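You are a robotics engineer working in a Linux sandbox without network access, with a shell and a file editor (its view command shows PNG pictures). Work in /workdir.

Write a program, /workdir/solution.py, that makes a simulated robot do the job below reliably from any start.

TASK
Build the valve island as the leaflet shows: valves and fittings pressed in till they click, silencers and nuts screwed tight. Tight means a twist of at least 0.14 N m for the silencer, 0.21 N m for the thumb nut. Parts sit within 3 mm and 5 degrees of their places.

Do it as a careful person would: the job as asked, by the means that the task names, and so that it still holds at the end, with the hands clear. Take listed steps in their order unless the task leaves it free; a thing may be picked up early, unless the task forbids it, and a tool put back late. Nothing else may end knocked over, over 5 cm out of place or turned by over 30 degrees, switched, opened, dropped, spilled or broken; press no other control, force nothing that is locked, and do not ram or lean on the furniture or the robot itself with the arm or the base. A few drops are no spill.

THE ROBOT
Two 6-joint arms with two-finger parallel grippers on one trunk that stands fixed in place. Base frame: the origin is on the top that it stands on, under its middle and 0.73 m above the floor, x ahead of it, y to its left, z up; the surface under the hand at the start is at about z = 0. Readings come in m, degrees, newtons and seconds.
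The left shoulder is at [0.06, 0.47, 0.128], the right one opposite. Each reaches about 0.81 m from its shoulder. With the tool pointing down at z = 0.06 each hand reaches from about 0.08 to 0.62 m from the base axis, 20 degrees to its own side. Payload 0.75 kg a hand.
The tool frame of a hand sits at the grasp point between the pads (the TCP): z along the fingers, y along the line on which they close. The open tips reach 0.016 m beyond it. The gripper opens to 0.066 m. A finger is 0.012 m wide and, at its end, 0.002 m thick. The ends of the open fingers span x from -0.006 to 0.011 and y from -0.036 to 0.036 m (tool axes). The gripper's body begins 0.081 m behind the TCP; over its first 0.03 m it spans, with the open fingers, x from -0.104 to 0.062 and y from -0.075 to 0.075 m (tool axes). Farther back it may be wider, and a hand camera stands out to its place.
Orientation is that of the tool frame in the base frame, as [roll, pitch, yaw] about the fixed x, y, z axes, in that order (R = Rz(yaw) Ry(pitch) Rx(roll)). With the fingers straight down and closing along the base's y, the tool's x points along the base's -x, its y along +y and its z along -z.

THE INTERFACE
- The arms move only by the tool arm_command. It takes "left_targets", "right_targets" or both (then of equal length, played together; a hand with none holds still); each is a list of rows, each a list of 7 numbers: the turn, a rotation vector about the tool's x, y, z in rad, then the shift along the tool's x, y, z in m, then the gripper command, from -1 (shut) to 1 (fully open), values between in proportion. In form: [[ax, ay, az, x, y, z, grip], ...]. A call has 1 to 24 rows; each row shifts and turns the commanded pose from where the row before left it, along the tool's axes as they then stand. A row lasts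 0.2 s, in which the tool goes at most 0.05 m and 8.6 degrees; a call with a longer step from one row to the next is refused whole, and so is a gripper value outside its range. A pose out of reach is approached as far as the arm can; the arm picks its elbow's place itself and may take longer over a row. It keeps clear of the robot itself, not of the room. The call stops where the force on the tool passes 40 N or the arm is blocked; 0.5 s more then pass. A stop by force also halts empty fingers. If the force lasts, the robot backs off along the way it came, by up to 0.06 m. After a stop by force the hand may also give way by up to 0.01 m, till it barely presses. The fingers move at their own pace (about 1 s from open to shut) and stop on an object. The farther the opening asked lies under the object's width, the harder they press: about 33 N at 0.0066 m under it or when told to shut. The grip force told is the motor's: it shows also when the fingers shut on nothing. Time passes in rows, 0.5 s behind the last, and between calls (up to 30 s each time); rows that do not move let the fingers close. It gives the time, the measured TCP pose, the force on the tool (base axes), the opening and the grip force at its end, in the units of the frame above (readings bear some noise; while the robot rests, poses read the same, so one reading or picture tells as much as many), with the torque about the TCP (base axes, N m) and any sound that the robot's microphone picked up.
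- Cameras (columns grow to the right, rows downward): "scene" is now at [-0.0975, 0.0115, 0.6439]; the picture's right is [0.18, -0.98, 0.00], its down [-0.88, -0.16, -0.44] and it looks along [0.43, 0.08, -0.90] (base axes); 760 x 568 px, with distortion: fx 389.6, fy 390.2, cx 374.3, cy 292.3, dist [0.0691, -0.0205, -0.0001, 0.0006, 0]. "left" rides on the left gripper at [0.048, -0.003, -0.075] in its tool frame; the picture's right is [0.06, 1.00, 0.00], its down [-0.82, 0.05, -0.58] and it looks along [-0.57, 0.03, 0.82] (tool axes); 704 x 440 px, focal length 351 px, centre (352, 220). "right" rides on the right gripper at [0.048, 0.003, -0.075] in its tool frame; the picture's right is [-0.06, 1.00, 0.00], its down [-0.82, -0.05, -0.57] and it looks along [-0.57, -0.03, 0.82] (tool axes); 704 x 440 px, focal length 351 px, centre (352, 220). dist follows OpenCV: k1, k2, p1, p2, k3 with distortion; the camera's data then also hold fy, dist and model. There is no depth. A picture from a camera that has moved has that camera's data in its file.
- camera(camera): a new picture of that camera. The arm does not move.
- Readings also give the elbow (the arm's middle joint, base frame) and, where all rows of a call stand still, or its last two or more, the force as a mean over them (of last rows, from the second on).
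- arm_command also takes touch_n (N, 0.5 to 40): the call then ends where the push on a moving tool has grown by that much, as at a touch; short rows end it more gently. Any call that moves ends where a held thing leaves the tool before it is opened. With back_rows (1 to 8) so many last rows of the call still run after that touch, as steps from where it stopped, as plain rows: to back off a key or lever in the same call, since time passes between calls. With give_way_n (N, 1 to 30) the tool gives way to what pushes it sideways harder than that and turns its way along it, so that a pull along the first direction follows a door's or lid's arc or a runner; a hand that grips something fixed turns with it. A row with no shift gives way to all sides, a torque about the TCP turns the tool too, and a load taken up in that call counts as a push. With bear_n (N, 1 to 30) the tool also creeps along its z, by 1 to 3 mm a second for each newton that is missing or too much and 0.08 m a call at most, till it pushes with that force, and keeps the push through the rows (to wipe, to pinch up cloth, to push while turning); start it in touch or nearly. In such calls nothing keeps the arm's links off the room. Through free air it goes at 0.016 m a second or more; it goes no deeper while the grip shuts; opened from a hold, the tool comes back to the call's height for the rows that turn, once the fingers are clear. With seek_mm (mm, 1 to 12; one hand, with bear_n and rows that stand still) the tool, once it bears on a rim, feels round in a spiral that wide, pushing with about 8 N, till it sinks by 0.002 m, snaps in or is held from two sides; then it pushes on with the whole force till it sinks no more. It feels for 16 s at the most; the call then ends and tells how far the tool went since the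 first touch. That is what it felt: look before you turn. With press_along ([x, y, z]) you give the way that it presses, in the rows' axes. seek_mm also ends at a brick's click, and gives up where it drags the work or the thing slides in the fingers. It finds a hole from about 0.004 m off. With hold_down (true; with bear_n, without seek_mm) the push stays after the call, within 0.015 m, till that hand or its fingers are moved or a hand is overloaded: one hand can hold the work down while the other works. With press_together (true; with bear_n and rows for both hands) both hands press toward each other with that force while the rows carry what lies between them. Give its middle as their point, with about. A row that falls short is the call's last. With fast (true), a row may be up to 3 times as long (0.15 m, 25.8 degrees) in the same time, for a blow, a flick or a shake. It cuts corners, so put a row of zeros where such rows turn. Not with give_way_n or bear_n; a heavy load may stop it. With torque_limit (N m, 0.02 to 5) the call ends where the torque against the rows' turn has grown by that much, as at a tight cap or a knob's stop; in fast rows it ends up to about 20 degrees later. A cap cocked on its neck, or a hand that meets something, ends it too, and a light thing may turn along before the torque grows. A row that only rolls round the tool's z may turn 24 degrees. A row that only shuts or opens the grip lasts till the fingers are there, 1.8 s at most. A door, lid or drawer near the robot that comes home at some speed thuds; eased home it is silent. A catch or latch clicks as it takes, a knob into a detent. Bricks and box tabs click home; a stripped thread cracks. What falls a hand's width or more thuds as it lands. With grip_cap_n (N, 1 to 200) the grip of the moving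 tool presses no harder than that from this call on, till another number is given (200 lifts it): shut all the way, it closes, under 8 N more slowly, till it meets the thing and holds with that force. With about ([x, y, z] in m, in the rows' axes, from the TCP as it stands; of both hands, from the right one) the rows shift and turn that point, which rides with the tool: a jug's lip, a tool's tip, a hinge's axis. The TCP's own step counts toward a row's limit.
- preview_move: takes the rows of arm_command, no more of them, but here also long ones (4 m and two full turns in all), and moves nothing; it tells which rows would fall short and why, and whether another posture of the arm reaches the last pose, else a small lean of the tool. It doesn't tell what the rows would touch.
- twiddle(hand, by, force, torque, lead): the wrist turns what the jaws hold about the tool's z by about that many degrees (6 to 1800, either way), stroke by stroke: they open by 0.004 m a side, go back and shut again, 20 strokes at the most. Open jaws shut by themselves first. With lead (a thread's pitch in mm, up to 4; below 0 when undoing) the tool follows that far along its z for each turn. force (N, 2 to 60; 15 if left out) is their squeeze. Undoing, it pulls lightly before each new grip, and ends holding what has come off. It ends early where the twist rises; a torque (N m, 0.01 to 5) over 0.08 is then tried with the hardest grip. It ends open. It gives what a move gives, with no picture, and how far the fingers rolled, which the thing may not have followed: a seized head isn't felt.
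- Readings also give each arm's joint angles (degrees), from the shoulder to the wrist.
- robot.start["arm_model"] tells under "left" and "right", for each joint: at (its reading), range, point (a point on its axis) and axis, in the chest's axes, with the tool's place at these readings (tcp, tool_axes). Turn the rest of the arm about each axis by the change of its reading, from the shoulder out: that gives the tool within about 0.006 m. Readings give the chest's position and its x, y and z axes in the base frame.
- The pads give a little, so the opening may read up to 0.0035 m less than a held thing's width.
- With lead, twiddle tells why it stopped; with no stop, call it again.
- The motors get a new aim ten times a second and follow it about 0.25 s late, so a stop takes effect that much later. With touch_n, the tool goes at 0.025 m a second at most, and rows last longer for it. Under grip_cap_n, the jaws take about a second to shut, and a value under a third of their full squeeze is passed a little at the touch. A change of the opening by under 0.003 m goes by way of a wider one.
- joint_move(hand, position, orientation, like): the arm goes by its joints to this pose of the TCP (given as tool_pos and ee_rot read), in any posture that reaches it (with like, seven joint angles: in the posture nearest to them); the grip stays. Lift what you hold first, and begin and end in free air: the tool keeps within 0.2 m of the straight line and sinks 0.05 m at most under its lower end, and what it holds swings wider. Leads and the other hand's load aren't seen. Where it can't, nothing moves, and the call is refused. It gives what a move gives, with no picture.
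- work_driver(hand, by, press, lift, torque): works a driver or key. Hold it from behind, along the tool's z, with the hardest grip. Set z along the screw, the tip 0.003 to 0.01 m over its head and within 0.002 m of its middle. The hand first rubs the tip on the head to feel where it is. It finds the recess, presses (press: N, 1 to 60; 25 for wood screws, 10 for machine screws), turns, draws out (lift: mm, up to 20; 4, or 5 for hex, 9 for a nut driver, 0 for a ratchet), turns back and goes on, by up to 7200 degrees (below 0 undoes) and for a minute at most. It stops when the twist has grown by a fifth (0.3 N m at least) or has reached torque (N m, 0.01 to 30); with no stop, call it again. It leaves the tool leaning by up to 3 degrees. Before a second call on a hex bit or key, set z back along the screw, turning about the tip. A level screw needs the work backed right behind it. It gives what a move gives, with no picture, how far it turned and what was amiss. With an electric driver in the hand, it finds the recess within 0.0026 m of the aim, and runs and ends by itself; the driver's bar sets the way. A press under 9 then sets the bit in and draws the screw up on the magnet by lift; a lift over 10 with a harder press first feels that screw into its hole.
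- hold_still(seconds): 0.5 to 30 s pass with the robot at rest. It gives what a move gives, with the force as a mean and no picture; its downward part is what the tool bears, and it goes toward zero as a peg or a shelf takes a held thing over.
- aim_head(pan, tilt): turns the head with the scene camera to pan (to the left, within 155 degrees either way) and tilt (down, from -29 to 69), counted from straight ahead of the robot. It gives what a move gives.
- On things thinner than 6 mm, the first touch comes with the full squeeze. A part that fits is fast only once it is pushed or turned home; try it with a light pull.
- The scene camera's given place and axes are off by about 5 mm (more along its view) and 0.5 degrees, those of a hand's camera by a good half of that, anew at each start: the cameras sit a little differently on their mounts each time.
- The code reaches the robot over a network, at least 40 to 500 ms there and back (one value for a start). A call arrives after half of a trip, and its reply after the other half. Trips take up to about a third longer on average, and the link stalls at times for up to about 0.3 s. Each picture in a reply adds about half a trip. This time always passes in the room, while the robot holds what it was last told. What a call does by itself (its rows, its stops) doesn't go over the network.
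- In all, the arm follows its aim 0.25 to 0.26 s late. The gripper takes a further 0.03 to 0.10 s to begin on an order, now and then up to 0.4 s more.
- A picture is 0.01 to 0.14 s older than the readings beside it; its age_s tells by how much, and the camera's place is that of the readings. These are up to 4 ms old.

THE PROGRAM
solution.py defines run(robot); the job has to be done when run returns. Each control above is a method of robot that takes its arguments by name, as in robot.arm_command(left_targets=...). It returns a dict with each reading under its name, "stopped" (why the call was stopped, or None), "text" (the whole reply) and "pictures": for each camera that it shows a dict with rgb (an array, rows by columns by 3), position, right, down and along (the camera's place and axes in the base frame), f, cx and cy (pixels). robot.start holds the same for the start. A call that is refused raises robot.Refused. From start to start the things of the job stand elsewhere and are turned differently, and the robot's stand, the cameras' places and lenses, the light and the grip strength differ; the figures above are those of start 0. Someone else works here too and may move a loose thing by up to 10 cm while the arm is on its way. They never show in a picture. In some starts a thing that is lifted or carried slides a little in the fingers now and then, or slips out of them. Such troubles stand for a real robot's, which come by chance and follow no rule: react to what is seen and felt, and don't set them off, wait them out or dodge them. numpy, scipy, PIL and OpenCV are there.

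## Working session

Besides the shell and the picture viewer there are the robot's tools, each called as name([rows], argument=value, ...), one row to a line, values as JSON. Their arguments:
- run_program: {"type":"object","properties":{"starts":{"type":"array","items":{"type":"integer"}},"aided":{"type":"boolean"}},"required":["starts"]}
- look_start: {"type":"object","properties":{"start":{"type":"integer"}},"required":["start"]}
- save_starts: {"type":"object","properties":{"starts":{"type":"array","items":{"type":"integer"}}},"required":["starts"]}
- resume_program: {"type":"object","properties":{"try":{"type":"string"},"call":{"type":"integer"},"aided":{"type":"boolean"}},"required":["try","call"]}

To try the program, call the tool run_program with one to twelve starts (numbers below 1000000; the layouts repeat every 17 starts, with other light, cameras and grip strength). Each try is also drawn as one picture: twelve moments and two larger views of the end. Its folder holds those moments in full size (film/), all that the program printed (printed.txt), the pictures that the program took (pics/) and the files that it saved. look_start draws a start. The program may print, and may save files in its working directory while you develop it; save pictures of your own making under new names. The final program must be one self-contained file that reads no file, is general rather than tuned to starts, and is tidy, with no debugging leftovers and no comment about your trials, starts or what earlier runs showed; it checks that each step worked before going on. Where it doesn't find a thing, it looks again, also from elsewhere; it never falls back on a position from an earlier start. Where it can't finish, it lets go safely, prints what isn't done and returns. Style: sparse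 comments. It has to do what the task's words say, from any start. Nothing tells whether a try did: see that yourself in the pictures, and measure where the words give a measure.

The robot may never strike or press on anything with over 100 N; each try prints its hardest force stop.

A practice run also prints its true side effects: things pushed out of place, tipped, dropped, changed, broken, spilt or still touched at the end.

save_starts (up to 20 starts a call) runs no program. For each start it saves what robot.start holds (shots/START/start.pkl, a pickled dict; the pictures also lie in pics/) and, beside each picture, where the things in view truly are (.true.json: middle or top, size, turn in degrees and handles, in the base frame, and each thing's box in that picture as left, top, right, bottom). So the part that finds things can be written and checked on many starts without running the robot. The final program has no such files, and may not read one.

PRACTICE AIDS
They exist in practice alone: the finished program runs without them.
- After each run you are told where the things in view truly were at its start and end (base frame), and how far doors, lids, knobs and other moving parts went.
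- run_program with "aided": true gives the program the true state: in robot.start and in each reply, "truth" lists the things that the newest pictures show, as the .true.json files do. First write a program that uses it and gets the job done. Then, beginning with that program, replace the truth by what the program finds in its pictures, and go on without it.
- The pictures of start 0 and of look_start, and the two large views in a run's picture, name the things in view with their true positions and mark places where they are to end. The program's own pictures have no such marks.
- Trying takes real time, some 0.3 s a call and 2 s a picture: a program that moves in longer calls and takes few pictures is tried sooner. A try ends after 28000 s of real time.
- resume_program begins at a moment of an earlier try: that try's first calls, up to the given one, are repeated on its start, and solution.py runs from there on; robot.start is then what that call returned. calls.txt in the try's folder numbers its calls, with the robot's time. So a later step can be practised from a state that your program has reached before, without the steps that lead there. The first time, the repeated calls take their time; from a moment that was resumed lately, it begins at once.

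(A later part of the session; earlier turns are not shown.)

run_program(starts=[101,106,90,92,77,79,81,83,102,86,93,99], aided=true)

```text
start 101: the program ran to its end; ended at 2750 s after 1454 calls; force stops 0; side effects: none; picture: runs/024_start101/film.png
truly, at the start (base frame, m): manifold middle [0.358, 0.049, 0.038], turned -180.0 degrees; clamp rail middle [0.163, 0.328, 0.015], turned 76.0 degrees; kick valve middle [0.329, 0.413, 0.03], turned -162.0 degrees; lift valve middle [0.259, 0.214, 0.03], turned 162.0 degrees; belt valve middle [0.517, 0.255, 0.011], turned -177.0 degrees; tape valve middle [0.416, 0.404, 0.03], turned -6.0 degrees; tube fitting middle [0.28, -0.267, 0.016], turned 62.0 degrees; tube fitting middle [0.307, -0.197, 0.016], turned -146.0 degrees; tube fitting middle [0.341, -0.131, 0.016], turned -135.0 degrees; tube fitting middle [0.261, -0.398, 0.016], turned 62.0 degrees; silencer middle [0.377, -0.257, 0.026], turned 147.0 degrees; silencer middle [0.174, -0.29, 0.026], turned 120.0 degrees; thumb nut middle [0.278, -0.136, 0.014], turned 1.0 degrees; thumb nut middle [0.387, -0.094, 0.014], turned 70.0 degrees; fittings rack middle [0.45, -0.321, 0.01], turned -79.0 degrees; valve rack middle [0.44, 0.23, 0.01], turned -84.0 degrees
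truly, at the end (base frame, m): manifold middle [0.355, 0.032, 0.038], turned 179.0 degrees; clamp rail middle [0.355, 0.0, 0.065], turned -1.0 degrees; kick valve middle [0.403, 0.017, 0.043], turned 179.0 degrees; lift valve middle [0.371, 0.018, 0.043], turned 179.0 degrees; belt valve middle [0.339, 0.019, 0.042], turned 179.0 degrees; tape valve middle [0.307, 0.02, 0.042], turned 179.0 degrees; tube fitting middle [0.34, 0.069, 0.029], turned -88.0 degrees; tube fitting middle [0.372, 0.068, 0.029], turned 63.0 degrees; tube fitting middle [0.404, 0.067, 0.029], turned 74.0 degrees; tube fitting middle [0.308, 0.069, 0.029], turned -57.0 degrees; silencer middle [0.468, 0.056, 0.041], turned -20.0 degrees; silencer middle [0.244, 0.061, 0.041], turned 4.0 degrees; thumb nut middle [0.266, 0.003, 0.069], turned 11.0 degrees; thumb nut middle [0.442, 0.0, 0.069], turned -27.0 degrees; fittings rack middle [0.45, -0.321, 0.01], turned -79.0 degrees; safety goggles middle [0.65, -0.55, 0.037], turned -78.0 degrees
The valve island is built.

start 106: the program ran to its end; ended at 2098 s after 1213 calls; force stops 0; side effects: none; picture: runs/024_start106/film.png
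truly, at the start (base frame, m): manifold middle [0.409, -0.01, 0.038], turned -114.0 degrees; clamp rail middle [0.156, 0.101, 0.015], turned 19.0 degrees; kick valve middle [0.203, 0.225, 0.03], turned 27.0 degrees; lift valve middle [0.193, 0.327, 0.03], turned -105.0 degrees; belt valve middle [0.501, 0.207, 0.03], turned 142.0 degrees; tape valve middle [0.329, 0.444, 0.03], turned 63.0 degrees; tube fitting middle [0.534, -0.249, 0.016], turned -36.0 degrees; tube fitting middle [0.53, -0.182, 0.016], turned 175.0 degrees; tube fitting middle [0.273, 0.016, 0.016], turned -36.0 degrees; tube fitting middle [0.467, -0.176, 0.016], turned 166.0 degrees; silencer middle [0.197, 0.01, 0.026], turned 171.0 degrees; silencer middle [0.342, -0.424, 0.026], turned -178.0 degrees; thumb nut middle [0.231, -0.118, 0.014], turned -105.0 degrees; thumb nut middle [0.202, -0.26, 0.014], turned -63.0 degrees; fittings rack middle [0.39, -0.29, 0.01], turned -90.0 degrees; valve rack middle [0.39, 0.28, 0.01], turned -90.0 degrees
truly, at the end (base frame, m): manifold middle [0.39, -0.008, 0.038], turned -114.0 degrees; clamp rail middle [0.419, -0.021, 0.065], turned 66.0 degrees; kick valve middle [0.422, 0.031, 0.043], turned -114.0 degrees; lift valve middle [0.409, 0.001, 0.043], turned -114.0 degrees; belt valve middle [0.396, -0.028, 0.042], turned -114.0 degrees; tape valve middle [0.384, -0.057, 0.042], turned -114.0 degrees; tube fitting middle [0.351, -0.008, 0.029], turned 136.0 degrees; tube fitting middle [0.364, 0.021, 0.029], turned 137.0 degrees; tube fitting middle [0.376, 0.051, 0.029], turned -177.0 degrees; tube fitting middle [0.338, -0.037, 0.029], turned -67.0 degrees; silencer middle [0.411, 0.105, 0.041], turned -17.0 degrees; silencer middle [0.321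, -0.1, 0.041], turned -139.0 degrees; thumb nut middle [0.383, -0.101, 0.069], turned -123.0 degrees; thumb nut middle [0.454, 0.06, 0.069], turned -42.0 degrees; fittings rack middle [0.39, -0.29, 0.01], turned -90.0 degrees; valve rack middle [0.39, 0.28, 0.01], turned -90.0 degrees
The valve island is built.

start 90: the program ran to its end; ended at 2439 s after 1212 calls; force stops 0; side effects: none; picture: runs/024_start90/film.png
truly, at the start (base frame, m): manifold middle [0.418, 0.02, 0.038], turned -95.0 degrees; clamp rail middle [0.188, 0.029, 0.015], turned 140.0 degrees; kick valve middle [0.289, 0.176, 0.03], turned -51.0 degrees; lift valve middle [0.16, 0.172, 0.03], turned 142.0 degrees; belt valve middle [0.324, 0.455, 0.03], turned 27.0 degrees; tape valve middle [0.51, 0.222, 0.03], turned -63.0 degrees; tube fitting middle [0.429, -0.171, 0.016], turned 68.0 degrees; tube fitting middle [0.54, -0.353, 0.016], turned -4.0 degrees; tube fitting middle [0.263, -0.182, 0.016], turned 63.0 degrees; tube fitting middle [0.157, -0.256, 0.016], turned 58.0 degrees; silencer middle [0.435, -0.4, 0.026], turned -95.0 degrees; silencer middle [0.344, -0.16, 0.026], turned 77.0 degrees; thumb nut middle [0.32, -0.083, 0.014], turned 116.0 degrees; thumb nut middle [0.19, -0.396, 0.014], turned 1.0 degrees; fittings rack middle [0.38, -0.3, 0.01], turned -91.0 degrees; valve rack middle [0.39, 0.28, 0.01], turned -90.0 degrees
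truly, at the end (base frame, m): manifold middle [0.403, 0.023, 0.038], turned -94.0 degrees; clamp rail middle [0.434, 0.02, 0.065], turned 86.0 degrees; kick valve middle [0.42, 0.069, 0.043], turned -94.0 degrees; lift valve middle [0.417, 0.037, 0.043], turned -94.0 degrees; belt valve middle [0.415, 0.006, 0.042], turned -94.0 degrees; tape valve middle [0.413, -0.026, 0.042], turned -94.0 degrees; tube fitting middle [0.363, -0.023, 0.029], turned -161.0 degrees; tube fitting middle [0.37, 0.073, 0.029], turned -42.0 degrees; tube fitting middle [0.365, 0.009, 0.029], turned -177.0 degrees; tube fitting middle [0.368, 0.041, 0.029], turned -172.0 degrees; silencer middle [0.385, 0.136, 0.041], turned -153.0 degrees; silencer middle [0.368, -0.087, 0.041], turned -133.0 degrees; thumb nut middle [0.427, -0.068, 0.069], turned 135.0 degrees; thumb nut middle [0.44, 0.108, 0.069], turned 135.0 degrees; fittings rack middle [0.38, -0.3, 0.01], turned -91.0 degrees; valve rack middle [0.39, 0.28, 0.01], turned -90.0 degrees
The valve island is built.

start 92: the program ran to its end; ended at 1917 s after 1095 calls; force stops 0; side effects: none; picture: runs/024_start92/film.png
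truly, at the start (base frame, m): manifold middle [0.209, 0.0, 0.038], turned 21.0 degrees; clamp rail middle [0.181, 0.217, 0.015], turned -106.0 degrees; kick valve middle [0.282, 0.291, 0.03], turned 43.0 degrees; lift valve middle [0.399, 0.397, 0.03], turned 64.0 degrees; belt valve middle [0.386, 0.05, 0.03], turned 2.0 degrees; tape valve middle [0.57, 0.19, 0.03], turned 31.0 degrees; tube fitting middle [0.475, -0.245, 0.016], turned 27.0 degrees; tube fitting middle [0.405, -0.474, 0.016], turned 64.0 degrees; tube fitting middle [0.508, -0.364, 0.016], turned 79.0 degrees; tube fitting middle [0.192, -0.437, 0.016], turned 50.0 degrees; silencer middle [0.19, -0.163, 0.026], turned 19.0 degrees; silencer middle [0.194, -0.344, 0.026], turned 39.0 degrees; thumb nut middle [0.272, -0.168, 0.014], turned -51.0 degrees; thumb nut middle [0.372, -0.197, 0.014], turned 53.0 degrees; fittings rack middle [0.39, -0.34, 0.01], turned -90.0 degrees; leaflet middle [0.643, -0.092, 0.133], turned -80.0 degrees
truly, at the end (base frame, m): manifold middle [0.209, -0.007, 0.038], turned 22.0 degrees; clamp rail middle [0.197, 0.021, 0.065], turned -158.0 degrees; kick valve middle [0.159, -0.011, 0.042], turned 22.0 degrees; lift valve middle [0.189, 0.001, 0.042], turned 22.0 degrees; belt valve middle [0.218, 0.013, 0.043], turned 22.0 degrees; tape valve middle [0.248, 0.024, 0.043], turned 22.0 degrees; tube fitting middle [0.207, -0.046, 0.029], turned -72.0 degrees; tube fitting middle [0.237, -0.034, 0.03], turned -5.0 degrees; tube fitting middle [0.267, -0.022, 0.029], turned -6.0 degrees; tube fitting middle [0.177, -0.058, 0.029], turned -18.0 degrees; silencer middle [0.322, 0.011, 0.041], turned -168.0 degrees; silencer middle [0.114, -0.072, 0.041],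 turned 121.0 degrees; thumb nut middle [0.279, 0.055, 0.069], turned -52.0 degrees; thumb nut middle [0.115, -0.01, 0.069], turned 8.0 degrees; fittings rack middle [0.39, -0.34, 0.01], turned -90.0 degrees; safety goggles middle [0.65, -0.6, 0.037], turned -78.0 degrees
The valve island is built.

start 77: the program ran to its end; ended at 2057 s after 1193 calls; force stops 0; side effects: none; picture: runs/024_start77/film.png
truly, at the start (base frame, m): manifold middle [0.336, 0.006, 0.038], turned -90.0 degrees; clamp rail middle [0.3, 0.269, 0.015], turned -96.0 degrees; kick valve middle [0.441, 0.05, 0.03], turned 161.0 degrees; lift valve middle [0.498, 0.272, 0.03], turned 72.0 degrees; belt valve middle [0.311, 0.479, 0.03], turned 72.0 degrees; tape valve middle [0.219, 0.179, 0.03], turned -46.0 degrees; tube fitting middle [0.207, 0.042, 0.016], turned -7.0 degrees; tube fitting middle [0.095, -0.07, 0.016], turned 113.0 degrees; tube fitting middle [0.445, -0.09, 0.016], turned 83.0 degrees; tube fitting middle [0.272, -0.19, 0.016], turned -31.0 degrees; silencer middle [0.322, -0.36, 0.026], turned -151.0 degrees; silencer middle [0.427, -0.171, 0.026], turned 145.0 degrees; thumb nut middle [0.154, 0.009, 0.014], turned 133.0 degrees; thumb nut middle [0.098, -0.003, 0.014], turned 159.0 degrees; fittings rack middle [0.39, -0.29, 0.01], turned -90.0 degrees; valve rack middle [0.39, 0.28, 0.01], turned -90.0 degrees
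truly, at the end (base frame, m): manifold middle [0.328, 0.023, 0.038], turned -83.0 degrees; clamp rail middle [0.358, 0.027, 0.065], turned -83.0 degrees; kick valve middle [0.336, 0.072, 0.042], turned -83.0 degrees; lift valve middle [0.34, 0.041, 0.042], turned -83.0 degrees; belt valve middle [0.344, 0.009, 0.043], turned -83.0 degrees; tape valve middle [0.348, -0.023, 0.043], turned -83.0 degrees; tube fitting middle [0.287, 0.066, 0.029], turned -107.0 degrees; tube fitting middle [0.298, -0.029, 0.029], turned -136.0 degrees; tube fitting middle [0.295, 0.003, 0.029], turned -136.0 degrees; tube fitting middle [0.291, 0.035, 0.029], turned -129.0 degrees; silencer middle [0.289, 0.131, 0.041], turned 85.0 degrees; silencer middle [0.316, -0.091, 0.041], turned -97.0 degrees; thumb nut middle [0.349, 0.114, 0.069], turned -161.0 degrees; thumb nut middle [0.37, -0.061, 0.069], turned -89.0 degrees; valve rack middle [0.39, 0.28, 0.01], turned -90.0 degrees; fittings rack middle [0.39, -0.29, 0.01], turned -90.0 degrees
The valve island is built.

start 79: the program crashed; ended at 68 s after 27 calls; force stops 0; side effects: isle lift is still touched; picture: runs/024_start79/film.png
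truly, at the start (base frame, m): manifold middle [0.226, -0.098, 0.038], turned 12.0 degrees; clamp rail middle [0.074, 0.245, 0.015], turned 72.0 degrees; kick valve middle [0.229, 0.166, 0.03], turned -117.0 degrees; lift valve middle [0.422, -0.06, 0.03], turned -157.0 degrees; belt valve middle [0.466, 0.194, 0.03], turned -8.0 degrees; tape valve middle [0.244, 0.099, 0.03], turned 98.0 degrees; tube fitting middle [0.316, 0.018, 0.016], turned -66.0 degrees; tube fitting middle [0.201, -0.39, 0.016], turned 173.0 degrees; tube fitting middle [0.46, -0.168, 0.016], turned 104.0 degrees; tube fitting middle [0.235, -0.455, 0.016], turned -97.0 degrees; silencer middle [0.305, -0.409, 0.026], turned -63.0 degrees; silencer middle [0.451, -0.353, 0.026], turned -146.0 degrees; thumb nut middle [0.248, -0.306, 0.014], turned -7.0 degrees; thumb nut middle [0.179, -0.296, 0.014], turned 133.0 degrees; fittings rack middle [0.349, -0.308, 0.01], turned -105.0 degrees; valve rack middle [0.34, 0.23, 0.01], turned -90.0 degrees
truly, at the end (base frame, m): manifold middle [0.226, -0.098, 0.038], turned 12.0 degrees; clamp rail middle [0.074, 0.245, 0.015], turned 72.0 degrees; kick valve middle [0.229, 0.166, 0.03], turned -117.0 degrees; lift valve middle [0.419, -0.062, 0.03], turned -156.0 degrees; belt valve middle [0.466, 0.194, 0.03], turned -8.0 degrees; tape valve middle [0.244, 0.099, 0.03], turned 98.0 degrees; tube fitting middle [0.316, 0.018, 0.016], turned -66.0 degrees; tube fitting middle [0.201, -0.39, 0.016], turned 173.0 degrees; tube fitting middle [0.46, -0.168, 0.016], turned 104.0 degrees; tube fitting middle [0.235, -0.455, 0.016], turned -97.0 degrees; silencer middle [0.305, -0.409, 0.026], turned -63.0 degrees; silencer middle [0.451, -0.353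, 0.026], turned -146.0 degrees; thumb nut middle [0.248, -0.306, 0.014], turned -7.0 degrees; thumb nut middle [0.179, -0.296, 0.014], turned 133.0 degrees; leaflet middle [0.586, -0.147, 0.133], turned -90.0 degrees; fittings rack middle [0.349, -0.308, 0.01], turned -105.0 degrees
Traceback (most recent call last):
  File "solution.py", line 1836, in run
    _run(robot)
    ~~~~^^^^^^^
  File "solution.py", line 1792, in run
    job.work()
    ~~~~~~~~^^
  File "solution.py", line 1784, in work
    self.attempt(self.advance)
    ~~~~~~~~~~~~^^^^^^^^^^^^^^
  File "solution.py", line 1775, in attempt
    step()
    ~~~~^^
  File "solution.py", line 1748, in advance
    self.pick(arm, part, grasp, T)
    ~~~~~~~~~^^^^^^^^^^^^^^^^^^^^^
  File "solution.py", line 1818, in pick
    return _pick(self, arm, part, grasp, T)
  File "solution.py", line 1483, in pick
    arm.line(raised(arm.pose(), 0.03), 0.008)
    ~~~~~~~~^^^^^^^^^^^^^^^^^^^^^^^^^^^^^^^^^
  File "solution.py", line 576, in line
    self.through([between(self.pose(), T, s) for s in np.linspace(0.2, 1, 5)], step)
    ~~~~~~~~~~~~^^^^^^^^^^^^^^^^^^^^^^^^^^^^^^^^^^^^^^^^^^^^^^^^^^^^^^^^^^^^^^^^^^^^
  File "solution.py", line 572, in through
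    if not self.follow(self.joints(poses), step):
           ~~~~~~~~~~~^^^^^^^^^^^^^^^^^^^^^^^^^^
  File "solution.py", line 1811, in follow
    self.jaws(0.066); self.play([self.aim] * 3); self.load = None; self.jaws(0.03); SEEN.append(self.load.kind)
                                                                                                ^^^^^^^^^^^^^^
AttributeError: 'NoneType' object has no attribute 'kind'

start 81: the program ran to its end; ended at 1848 s after 1076 calls; force stops 0; side effects: none; picture: runs/024_start81/film.png
truly, at the start (base frame, m): manifold middle [0.258, -0.054, 0.038], turned -86.0 degrees; clamp rail middle [0.223, 0.328, 0.015], turned 84.0 degrees; kick valve middle [0.181, 0.17, 0.03], turned -97.0 degrees; lift valve middle [0.461, 0.172, 0.03], turned 56.0 degrees; belt valve middle [0.42, 0.27, 0.03], turned -7.0 degrees; tape valve middle [0.426, -0.033, 0.03], turned 34.0 degrees; tube fitting middle [0.407, -0.218, 0.016], turned 102.0 degrees; tube fitting middle [0.44, -0.153, 0.016], turned 71.0 degrees; tube fitting middle [0.176, -0.324, 0.016], turned -173.0 degrees; tube fitting middle [0.155, -0.264, 0.016], turned 130.0 degrees; silencer middle [0.123, -0.308, 0.026], turned 95.0 degrees; silencer middle [0.274, -0.333, 0.026], turned 17.0 degrees; thumb nut middle [0.157, -0.031, 0.014], turned -4.0 degrees; thumb nut middle [0.431, -0.421, 0.014], turned -26.0 degrees; valve rack middle [0.34, 0.23, 0.01], turned -90.0 degrees; leaflet middle [0.616, -0.101, 0.133], turned -95.0 degrees
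truly, at the end (base frame, m): manifold middle [0.24, -0.059, 0.038], turned -85.0 degrees; clamp rail middle [0.272, -0.056, 0.065], turned -86.0 degrees; kick valve middle [0.25, -0.01, 0.043], turned -85.0 degrees; lift valve middle [0.253, -0.042, 0.043], turned -85.0 degrees; belt valve middle [0.255, -0.074, 0.042], turned -85.0 degrees; tape valve middle [0.258, -0.106, 0.042], turned -85.0 degrees; tube fitting middle [0.203, -0.046, 0.029], turned -101.0 degrees; tube fitting middle [0.208, -0.11, 0.029], turned -144.0 degrees; tube fitting middle [0.2, -0.014, 0.029], turned -34.0 degrees; tube fitting middle [0.206, -0.078, 0.029], turned -96.0 degrees; silencer middle [0.205, 0.05, 0.041], turned 54.0 degrees; silencer middle [0.223, -0.173, 0.041], turned -145.0 degrees; thumb nut middle [0.264, 0.031, 0.069], turned 33.0 degrees; thumb nut middle [0.278, -0.144, 0.069], turned 18.0 degrees; fittings rack middle [0.34, -0.34, 0.01], turned -90.0 degrees; safety goggles middle [0.6, -0.6, 0.037], turned -78.0 degrees
The valve island is built.

start 83: the program ran to its end; ended at 2232 s after 1328 calls; force stops 0; side effects: none; picture: runs/024_start83/film.png
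truly, at the start (base frame, m): manifold middle [0.323, 0.105, 0.038], turned -95.0 degrees; clamp rail middle [0.036, 0.257, 0.015], turned -8.0 degrees; kick valve middle [0.221, 0.181, 0.03], turned -178.0 degrees; lift valve middle [0.203, 0.402, 0.03], turned -41.0 degrees; belt valve middle [0.458, 0.197, 0.03], turned 124.0 degrees; tape valve middle [0.437, 0.096, 0.03], turned 117.0 degrees; tube fitting middle [0.466, -0.294, 0.016], turned 64.0 degrees; tube fitting middle [0.193, 0.093, 0.016], turned 150.0 degrees; tube fitting middle [0.266, -0.145, 0.016], turned -15.0 degrees; tube fitting middle [0.34, -0.309, 0.016], turned 108.0 degrees; silencer middle [0.308, -0.147, 0.026], turned -46.0 degrees; silencer middle [0.462, -0.118, 0.026], turned 107.0 degrees; thumb nut middle [0.206, -0.053, 0.014], turned 13.0 degrees; thumb nut middle [0.534, -0.129, 0.014], turned -29.0 degrees; fittings rack middle [0.39, -0.19, 0.01], turned -90.0 degrees; leaflet middle [0.62, 0.154, 0.133], turned -91.0 degrees
truly, at the end (base frame, m): manifold middle [0.287, 0.096, 0.038], turned -97.0 degrees; clamp rail middle [0.318, 0.093, 0.065], turned -97.0 degrees; kick valve middle [0.307, 0.141, 0.042], turned -97.0 degrees; lift valve middle [0.303, 0.11, 0.042], turned -97.0 degrees; belt valve middle [0.299, 0.078, 0.043], turned -97.0 degrees; tape valve middle [0.295, 0.046, 0.043], turned -97.0 degrees; tube fitting middle [0.258, 0.148, 0.029], turned 57.0 degrees; tube fitting middle [0.246, 0.053, 0.029], turned 38.0 degrees; tube fitting middle [0.254, 0.116, 0.029], turned -21.0 degrees; tube fitting middle [0.25, 0.084, 0.029], turned -123.0 degrees; silencer middle [0.247, -0.012, 0.041], turned 149.0 degrees; silencer middle [0.276, 0.21,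 0.041], turned 25.0 degrees; thumb nut middle [0.329, 0.179, 0.069], turned 28.0 degrees; thumb nut middle [0.307, 0.004, 0.069], turned 45.0 degrees; valve rack middle [0.39, 0.38, 0.01], turned -90.0 degrees
The valve island is built.

start 102: the program crashed; ended at 512 s after 266 calls; force stops 0; side effects: none; picture: runs/024_start102/film.png
truly, at the start (base frame, m): manifold middle [0.271, 0.07, 0.038], turned -95.0 degrees; clamp rail middle [0.141, 0.251, 0.015], turned -113.0 degrees; kick valve middle [0.444, 0.191, 0.03], turned 28.0 degrees; lift valve middle [0.243, 0.377, 0.03], turned -45.0 degrees; belt valve middle [0.391, 0.016, 0.03], turned 30.0 degrees; tape valve middle [0.205, 0.455, 0.03], turned 31.0 degrees; tube fitting middle [0.363, 0.085, 0.016], turned 114.0 degrees; tube fitting middle [0.067, -0.063, 0.016], turned 29.0 degrees; tube fitting middle [0.42, -0.042, 0.016], turned 76.0 degrees; tube fitting middle [0.176, -0.151, 0.016], turned -72.0 degrees; silencer middle [0.271, -0.283, 0.026], turned 130.0 degrees; silencer middle [0.242, -0.146, 0.026], turned -66.0 degrees; thumb nut middle [0.198, -0.273, 0.014], turned -90.0 degrees; thumb nut middle [0.119, 0.046, 0.014], turned -33.0 degrees; fittings rack middle [0.333, -0.246, 0.01], turned -93.0 degrees; valve rack middle [0.34, 0.33, 0.01], turned -90.0 degrees
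truly, at the end (base frame, m): manifold middle [0.271, 0.07, 0.038], turned -95.0 degrees; clamp rail middle [0.141, 0.251, 0.015], turned -113.0 degrees; kick valve middle [0.288, 0.116, 0.043], turned -95.0 degrees; lift valve middle [0.286, 0.085, 0.043], turned -95.0 degrees; belt valve middle [0.283, 0.053, 0.043], turned -95.0 degrees; tape valve middle [0.281, 0.021, 0.044], turned -95.0 degrees; tube fitting middle [0.234, 0.057, 0.029], turned -41.0 degrees; tube fitting middle [0.067, -0.063, 0.016], turned 29.0 degrees; tube fitting middle [0.42, -0.042, 0.016], turned 76.0 degrees; tube fitting middle [0.199, -0.157, 0.008], turned -105.0 degrees; silencer middle [0.271, -0.283, 0.026], turned 130.0 degrees; silencer middle [0.242, -0.146, 0.026], turned -66.0 degrees; thumb nut middle [0.198, -0.273, 0.014], turned -90.0 degrees; thumb nut middle [0.119, 0.046, 0.014], turned -33.0 degrees; fittings rack middle [0.333, -0.246, 0.01], turned -93.0 degrees; valve rack middle [0.34, 0.33, 0.01], turned -90.0 degrees
Traceback (most recent call last):
  File "solution.py", line 1836, in run
    _run(robot)
    ~~~~^^^^^^^
  File "solution.py", line 1792, in run
    job.work()
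    ~~~~~~~~^^
  File "solution.py", line 1784, in work
    self.attempt(self.advance)
    ~~~~~~~~~~~~^^^^^^^^^^^^^^
  File "solution.py", line 1775, in attempt
    step()
    ~~~~^^
  File "solution.py", line 1748, in advance
    self.pick(arm, part, grasp, T)
    ~~~~~~~~~^^^^^^^^^^^^^^^^^^^^^
  File "solution.py", line 1818, in pick
    return _pick(self, arm, part, grasp, T)
  File "solution.py", line 1483, in pick
    arm.line(raised(arm.pose(), 0.03), 0.008)
    ~~~~~~~~^^^^^^^^^^^^^^^^^^^^^^^^^^^^^^^^^
  File "solution.py", line 576, in line
    self.through([between(self.pose(), T, s) for s in np.linspace(0.2, 1, 5)], step)
    ~~~~~~~~~~~~^^^^^^^^^^^^^^^^^^^^^^^^^^^^^^^^^^^^^^^^^^^^^^^^^^^^^^^^^^^^^^^^^^^^
  File "solution.py", line 572, in through
    if not self.follow(self.joints(poses), step):
           ~~~~~~~~~~~^^^^^^^^^^^^^^^^^^^^^^^^^^
  File "solution.py", line 1811, in follow
    self.jaws(0.066); self.play([self.aim] * 3); self.load = None; self.jaws(0.03); SEEN.append(self.load.kind)
                                                                                                ^^^^^^^^^^^^^^
AttributeError: 'NoneType' object has no attribute 'kind'

start 86: the program ran to its end; ended at 2377 s after 1291 calls; force stops 0; side effects: none; picture: runs/024_start86/film.png
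truly, at the start (base frame, m): manifold middle [0.386, -0.006, 0.038], turned -131.0 degrees; clamp rail middle [0.3, 0.409, 0.015], turned 78.0 degrees; kick valve middle [0.095, 0.267, 0.011], turned 9.0 degrees; lift valve middle [0.298, 0.233, 0.03], turned 73.0 degrees; belt valve middle [0.475, 0.217, 0.03], turned -148.0 degrees; tube fitting middle [0.212, -0.05, 0.016], turned -45.0 degrees; tube fitting middle [0.167, 0.025, 0.016], turned 57.0 degrees; tube fitting middle [0.34, -0.359, 0.016], turned -56.0 degrees; tube fitting middle [0.384, -0.414, 0.016], turned -121.0 degrees; silencer middle [0.331, -0.214, 0.026], turned -11.0 degrees; silencer middle [0.488, -0.262, 0.026], turned -116.0 degrees; thumb nut middle [0.477, -0.2, 0.014], turned 4.0 degrees; thumb nut middle [0.232, -0.222, 0.014], turned 6.0 degrees; fittings rack middle [0.39, -0.24, 0.01], turned -90.0 degrees; leaflet middle [0.629, 0.068, 0.133], turned -89.0 degrees; valve rack middle [0.39, 0.33, 0.01], turned -90.0 degrees
truly, at the end (base frame, m): manifold middle [0.375, -0.012, 0.038], turned -130.0 degrees; clamp rail middle [0.398, -0.033, 0.065], turned 50.0 degrees; kick valve middle [0.416, 0.016, 0.043], turned -130.0 degrees; lift valve middle [0.396, -0.009, 0.043], turned -130.0 degrees; belt valve middle [0.375, -0.033, 0.042], turned -130.0 degrees; tape valve middle [0.355, -0.058, 0.042], turned -130.0 degrees; tube fitting middle [0.316, -0.026, 0.029], turned 21.0 degrees; tube fitting middle [0.337, -0.001, 0.029], turned 127.0 degrees; tube fitting middle [0.357, 0.023, 0.029], turned 11.0 degrees; tube fitting middle [0.378, 0.048, 0.03], turned -42.0 degrees; silencer middle [0.427, 0.09, 0.041], turned -106.0 degrees; silencer middle [0.283, -0.081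, 0.041], turned 78.0 degrees; thumb nut middle [0.342, -0.1, 0.069], turned 46.0 degrees; thumb nut middle [0.455, 0.035, 0.069], turned 15.0 degrees; valve rack middle [0.39, 0.33, 0.01], turned -90.0 degrees; fittings rack middle [0.39, -0.24, 0.01], turned -90.0 degrees
The valve island is built.

start 93: the program ran to its end; ended at 2228 s after 1235 calls; force stops 0; side effects: none; picture: runs/024_start93/film.png
truly, at the start (base frame, m): manifold middle [0.317, -0.05, 0.038], turned -85.0 degrees; clamp rail middle [0.24, 0.33, 0.015], turned -75.0 degrees; kick valve middle [0.427, 0.379, 0.03], turned 114.0 degrees; lift valve middle [0.521, 0.013, 0.03], turned -23.0 degrees; belt valve middle [0.49, 0.203, 0.03], turned 139.0 degrees; tape valve middle [0.263, 0.135, 0.03], turned 104.0 degrees; tube fitting middle [0.095, -0.341, 0.016], turned 60.0 degrees; tube fitting middle [0.477, -0.194, 0.016], turned 62.0 degrees; tube fitting middle [0.223, -0.172, 0.016], turned -169.0 degrees; tube fitting middle [0.322, -0.454, 0.016], turned 171.0 degrees; silencer middle [0.226, -0.106, 0.026], turned -174.0 degrees; silencer middle [0.269, -0.279, 0.026], turned 58.0 degrees; thumb nut middle [0.486, -0.076, 0.014], turned -34.0 degrees; thumb nut middle [0.453, -0.142, 0.014], turned 139.0 degrees; valve rack middle [0.39, 0.23, 0.01], turned -90.0 degrees; fittings rack middle [0.39, -0.34, 0.01], turned -90.0 degrees
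truly, at the end (base frame, m): manifold middle [0.304, -0.057, 0.038], turned -90.0 degrees; clamp rail middle [0.335, -0.058, 0.065], turned 90.0 degrees; kick valve middle [0.318, -0.009, 0.043], turned -90.0 degrees; lift valve middle [0.318, -0.041, 0.043], turned -90.0 degrees; belt valve middle [0.317, -0.073, 0.042], turned -90.0 degrees; tape valve middle [0.317, -0.105, 0.042], turned -90.0 degrees; tube fitting middle [0.268, -0.041, 0.029], turned 164.0 degrees; tube fitting middle [0.268, -0.009, 0.029], turned -147.0 degrees; tube fitting middle [0.268, -0.073, 0.029], turned -49.0 degrees; tube fitting middle [0.267, -0.105, 0.029], turned -25.0 degrees; silencer middle [0.277, -0.169, 0.041], turned -29.0 degrees; silencer middle [0.278, 0.055, 0.041], turned -111.0 degrees; thumb nut middle [0.335, 0.031, 0.069], turned -28.0 degrees; thumb nut middle [0.334, -0.145, 0.069], turned 125.0 degrees; fittings rack middle [0.39, -0.34, 0.01], turned -90.0 degrees; safety goggles middle [0.65, -0.6, 0.037], turned -78.0 degrees
The valve island is built.

start 99: the program crashed; ended at 310 s after 159 calls; force stops 0; side effects: isle kick is still touched; picture: runs/024_start99/film.png
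truly, at the start (base frame, m): manifold middle [0.225, -0.02, 0.038], turned 2.0 degrees; clamp rail middle [0.3, 0.316, 0.015], turned -104.0 degrees; kick valve middle [0.15, 0.283, 0.03], turned 23.0 degrees; lift valve middle [0.449, 0.078, 0.03], turned 143.0 degrees; belt valve middle [0.153, 0.128, 0.03], turned -14.0 degrees; tape valve middle [0.521, 0.37, 0.03], turned 44.0 degrees; tube fitting middle [0.297, -0.367, 0.016], turned -108.0 degrees; tube fitting middle [0.497, -0.39, 0.016], turned 95.0 degrees; tube fitting middle [0.275, -0.298, 0.016], turned -12.0 degrees; tube fitting middle [0.097, -0.229, 0.016], turned -81.0 degrees; silencer middle [0.475, -0.23, 0.012], turned 112.0 degrees; silencer middle [0.292, -0.223, 0.026], turned 146.0 degrees; thumb nut middle [0.424, -0.161, 0.014], turned -169.0 degrees; thumb nut middle [0.326, -0.51, 0.014], turned -133.0 degrees; valve rack middle [0.39, 0.23, 0.01], turned -90.0 degrees; fittings rack middle [0.39, -0.34, 0.01], turned -90.0 degrees
truly, at the end (base frame, m): manifold middle [0.225, -0.02, 0.038], turned 2.0 degrees; clamp rail middle [0.3, 0.316, 0.015], turned -104.0 degrees; kick valve middle [0.177, -0.001, 0.052], turned 3.0 degrees; lift valve middle [0.209, -0.007, 0.043], turned 2.0 degrees; belt valve middle [0.24, -0.005, 0.043], turned 2.0 degrees; tape valve middle [0.272, -0.004, 0.043], turned 2.0 degrees; tube fitting middle [0.297, -0.367, 0.016], turned -108.0 degrees; tube fitting middle [0.497, -0.39, 0.016], turned 95.0 degrees; tube fitting middle [0.275, -0.298, 0.016], turned -12.0 degrees; tube fitting middle [0.097, -0.229, 0.016], turned -81.0 degrees; silencer middle [0.475, -0.23, 0.012], turned 112.0 degrees; silencer middle [0.292, -0.223, 0.026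], turned 146.0 degrees; thumb nut middle [0.424, -0.161, 0.014], turned -169.0 degrees; thumb nut middle [0.326, -0.51, 0.014], turned -133.0 degrees; valve rack middle [0.39, 0.23, 0.01], turned -90.0 degrees; fittings rack middle [0.39, -0.34, 0.01], turned -90.0 degrees
Traceback (most recent call last):
  File "solution.py", line 1836, in run
    _run(robot)
    ~~~~^^^^^^^
  File "solution.py", line 1792, in run
    job.work()
    ~~~~~~~~^^
  File "solution.py", line 1784, in work
    self.attempt(self.advance)
    ~~~~~~~~~~~~^^^^^^^^^^^^^^
  File "solution.py", line 1775, in attempt
    step()
    ~~~~^^
  File "solution.py", line 1752, in advance
    goal = self.deliver(arm, [s for kind, s in self.todo if kind == part.kind]) if seat else None
           ~~~~~~~~~~~~^^^^^^^^^^^^^^^^^^^^^^^^^^^^^^^^^^^^^^^^^^^^^^^^^^^^^^^^
  File "solution.py", line 1582, in deliver
    goal = self.line_up(arm, S)
  File "solution.py", line 1547, in line_up
    self.descend(arm, goal, ENTRY[part.kind] + height, 0.008, False)
    ~~~~~~~~~~~~^^^^^^^^^^^^^^^^^^^^^^^^^^^^^^^^^^^^^^^^^^^^^^^^^^^^
  File "solution.py", line 1449, in descend
    arm.through([above(arm, goal, h, slanting) for h in np.linspace((arm.pose() - goal)[2, 3], height, 6)], step)
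    ~~~~~~~~~~~^^^^^^^^^^^^^^^^^^^^^^^^^^^^^^^^^^^^^^^^^^^^^^^^^^^^^^^^^^^^^^^^^^^^^^^^^^^^^^^^^^^^^^^^^^^^^^^^^^
  File "solution.py", line 572, in through
    if not self.follow(self.joints(poses), step):
           ~~~~~~~~~~~^^^^^^^^^^^^^^^^^^^^^^^^^^
  File "solution.py", line 1811, in follow
    self.jaws(0.066); self.play([self.aim] * 3); self.load = None; self.jaws(0.03); SEEN.append(self.load.kind)
                                                                                                ^^^^^^^^^^^^^^
AttributeError: 'NoneType' object has no attribute 'kind'
```

```bash
cd /workdir && ls && cat build.sh && wc -l src/*.py && cat dev/inj.py && ls -d 0*/ 2>/dev/null | tail -5; ls runs 2>/dev/null | tail
```

```text
__pycache__
build.sh
dev
pics
runs
shots
solution.py
src
start0
v
#!/bin/bash
cd /workdir; cat src/*.py > dev/core.py; cat dev/core.py "$@" > solution.py; python -m py_compile solution.py && wc -l solution.py
  267 src/10_vision.py
   11 src/15_dbg.py
   51 src/20_parts.py
   62 src/30_chain.py
  272 src/35_arm.py
  119 src/40_world.py
  155 src/45_survey.py
   54 src/50_room.py
  217 src/55_plan.py
  174 src/60_watch.py
  414 src/70_job.py
 1796 total


import random
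_follow, _pick, _survey = Arm.follow, Job.pick, Job.survey
RNG, PLAN, SEEN = random.Random(), {'n': None, 'p': 0, 'left': 4}, []


def follow(self, path, step=0.028, **options):
    if self.load and not self.load.seat and PLAN['n'] is not None:
        PLAN['n'] -= 1
        if PLAN['n'] < 0:
            PLAN['n'] = None; PLAN['left'] -= 1
            _follow(self, path[:max(1, int(len(path) * RNG.uniform(.3, 1.05)))], step)
            log('INJECT', self.load.kind, (self.pose() @ self.G)[:3, 3])
            self.jaws(0.066); self.play([self.aim] * 3); self.load = None; self.jaws(0.03); SEEN.append(self.load.kind)
            raise Setback('injected drop')
    return _follow(self, path, step, **options)


def pick(self, arm, part, grasp, T):
    PLAN['n'] = RNG.choice([0, 1, 2, 2, 3, 4]) if RNG.random() < PLAN['p'] and PLAN['left'] > 0 and part.T[2, 2] > .9 else None
    return _pick(self, arm, part, grasp, T)


def survey(self, parts=True):
    if SEEN:
        SEEN.pop(); r = self.head.robot.camera(camera='scene')
        log('  TRUTH', *['%s %s t%d y%d' % (t['name'], np.round(t['centre'], 3), t['tilt'], t['yaw']) for t in r.get('truth') or [] if t['tilt'] > 8 and t['name'] != 'leaflet'])
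    return _survey(self, parts)


Arm.follow, Job.pick, Job.survey = follow, pick, survey
_run = run


def run(robot):
    RNG.seed(int(robot.start['pictures']['scene']['rgb'].sum()))
    PLAN['p'] = RNG.choice(RATES)
    log('RATE', PLAN['p'])
    _run(robot)


RATES = [0, .25]
024_start106
024_start77
024_start79
024_start81
024_start83
024_start86
024_start90
024_start92
024_start93
024_start99
```

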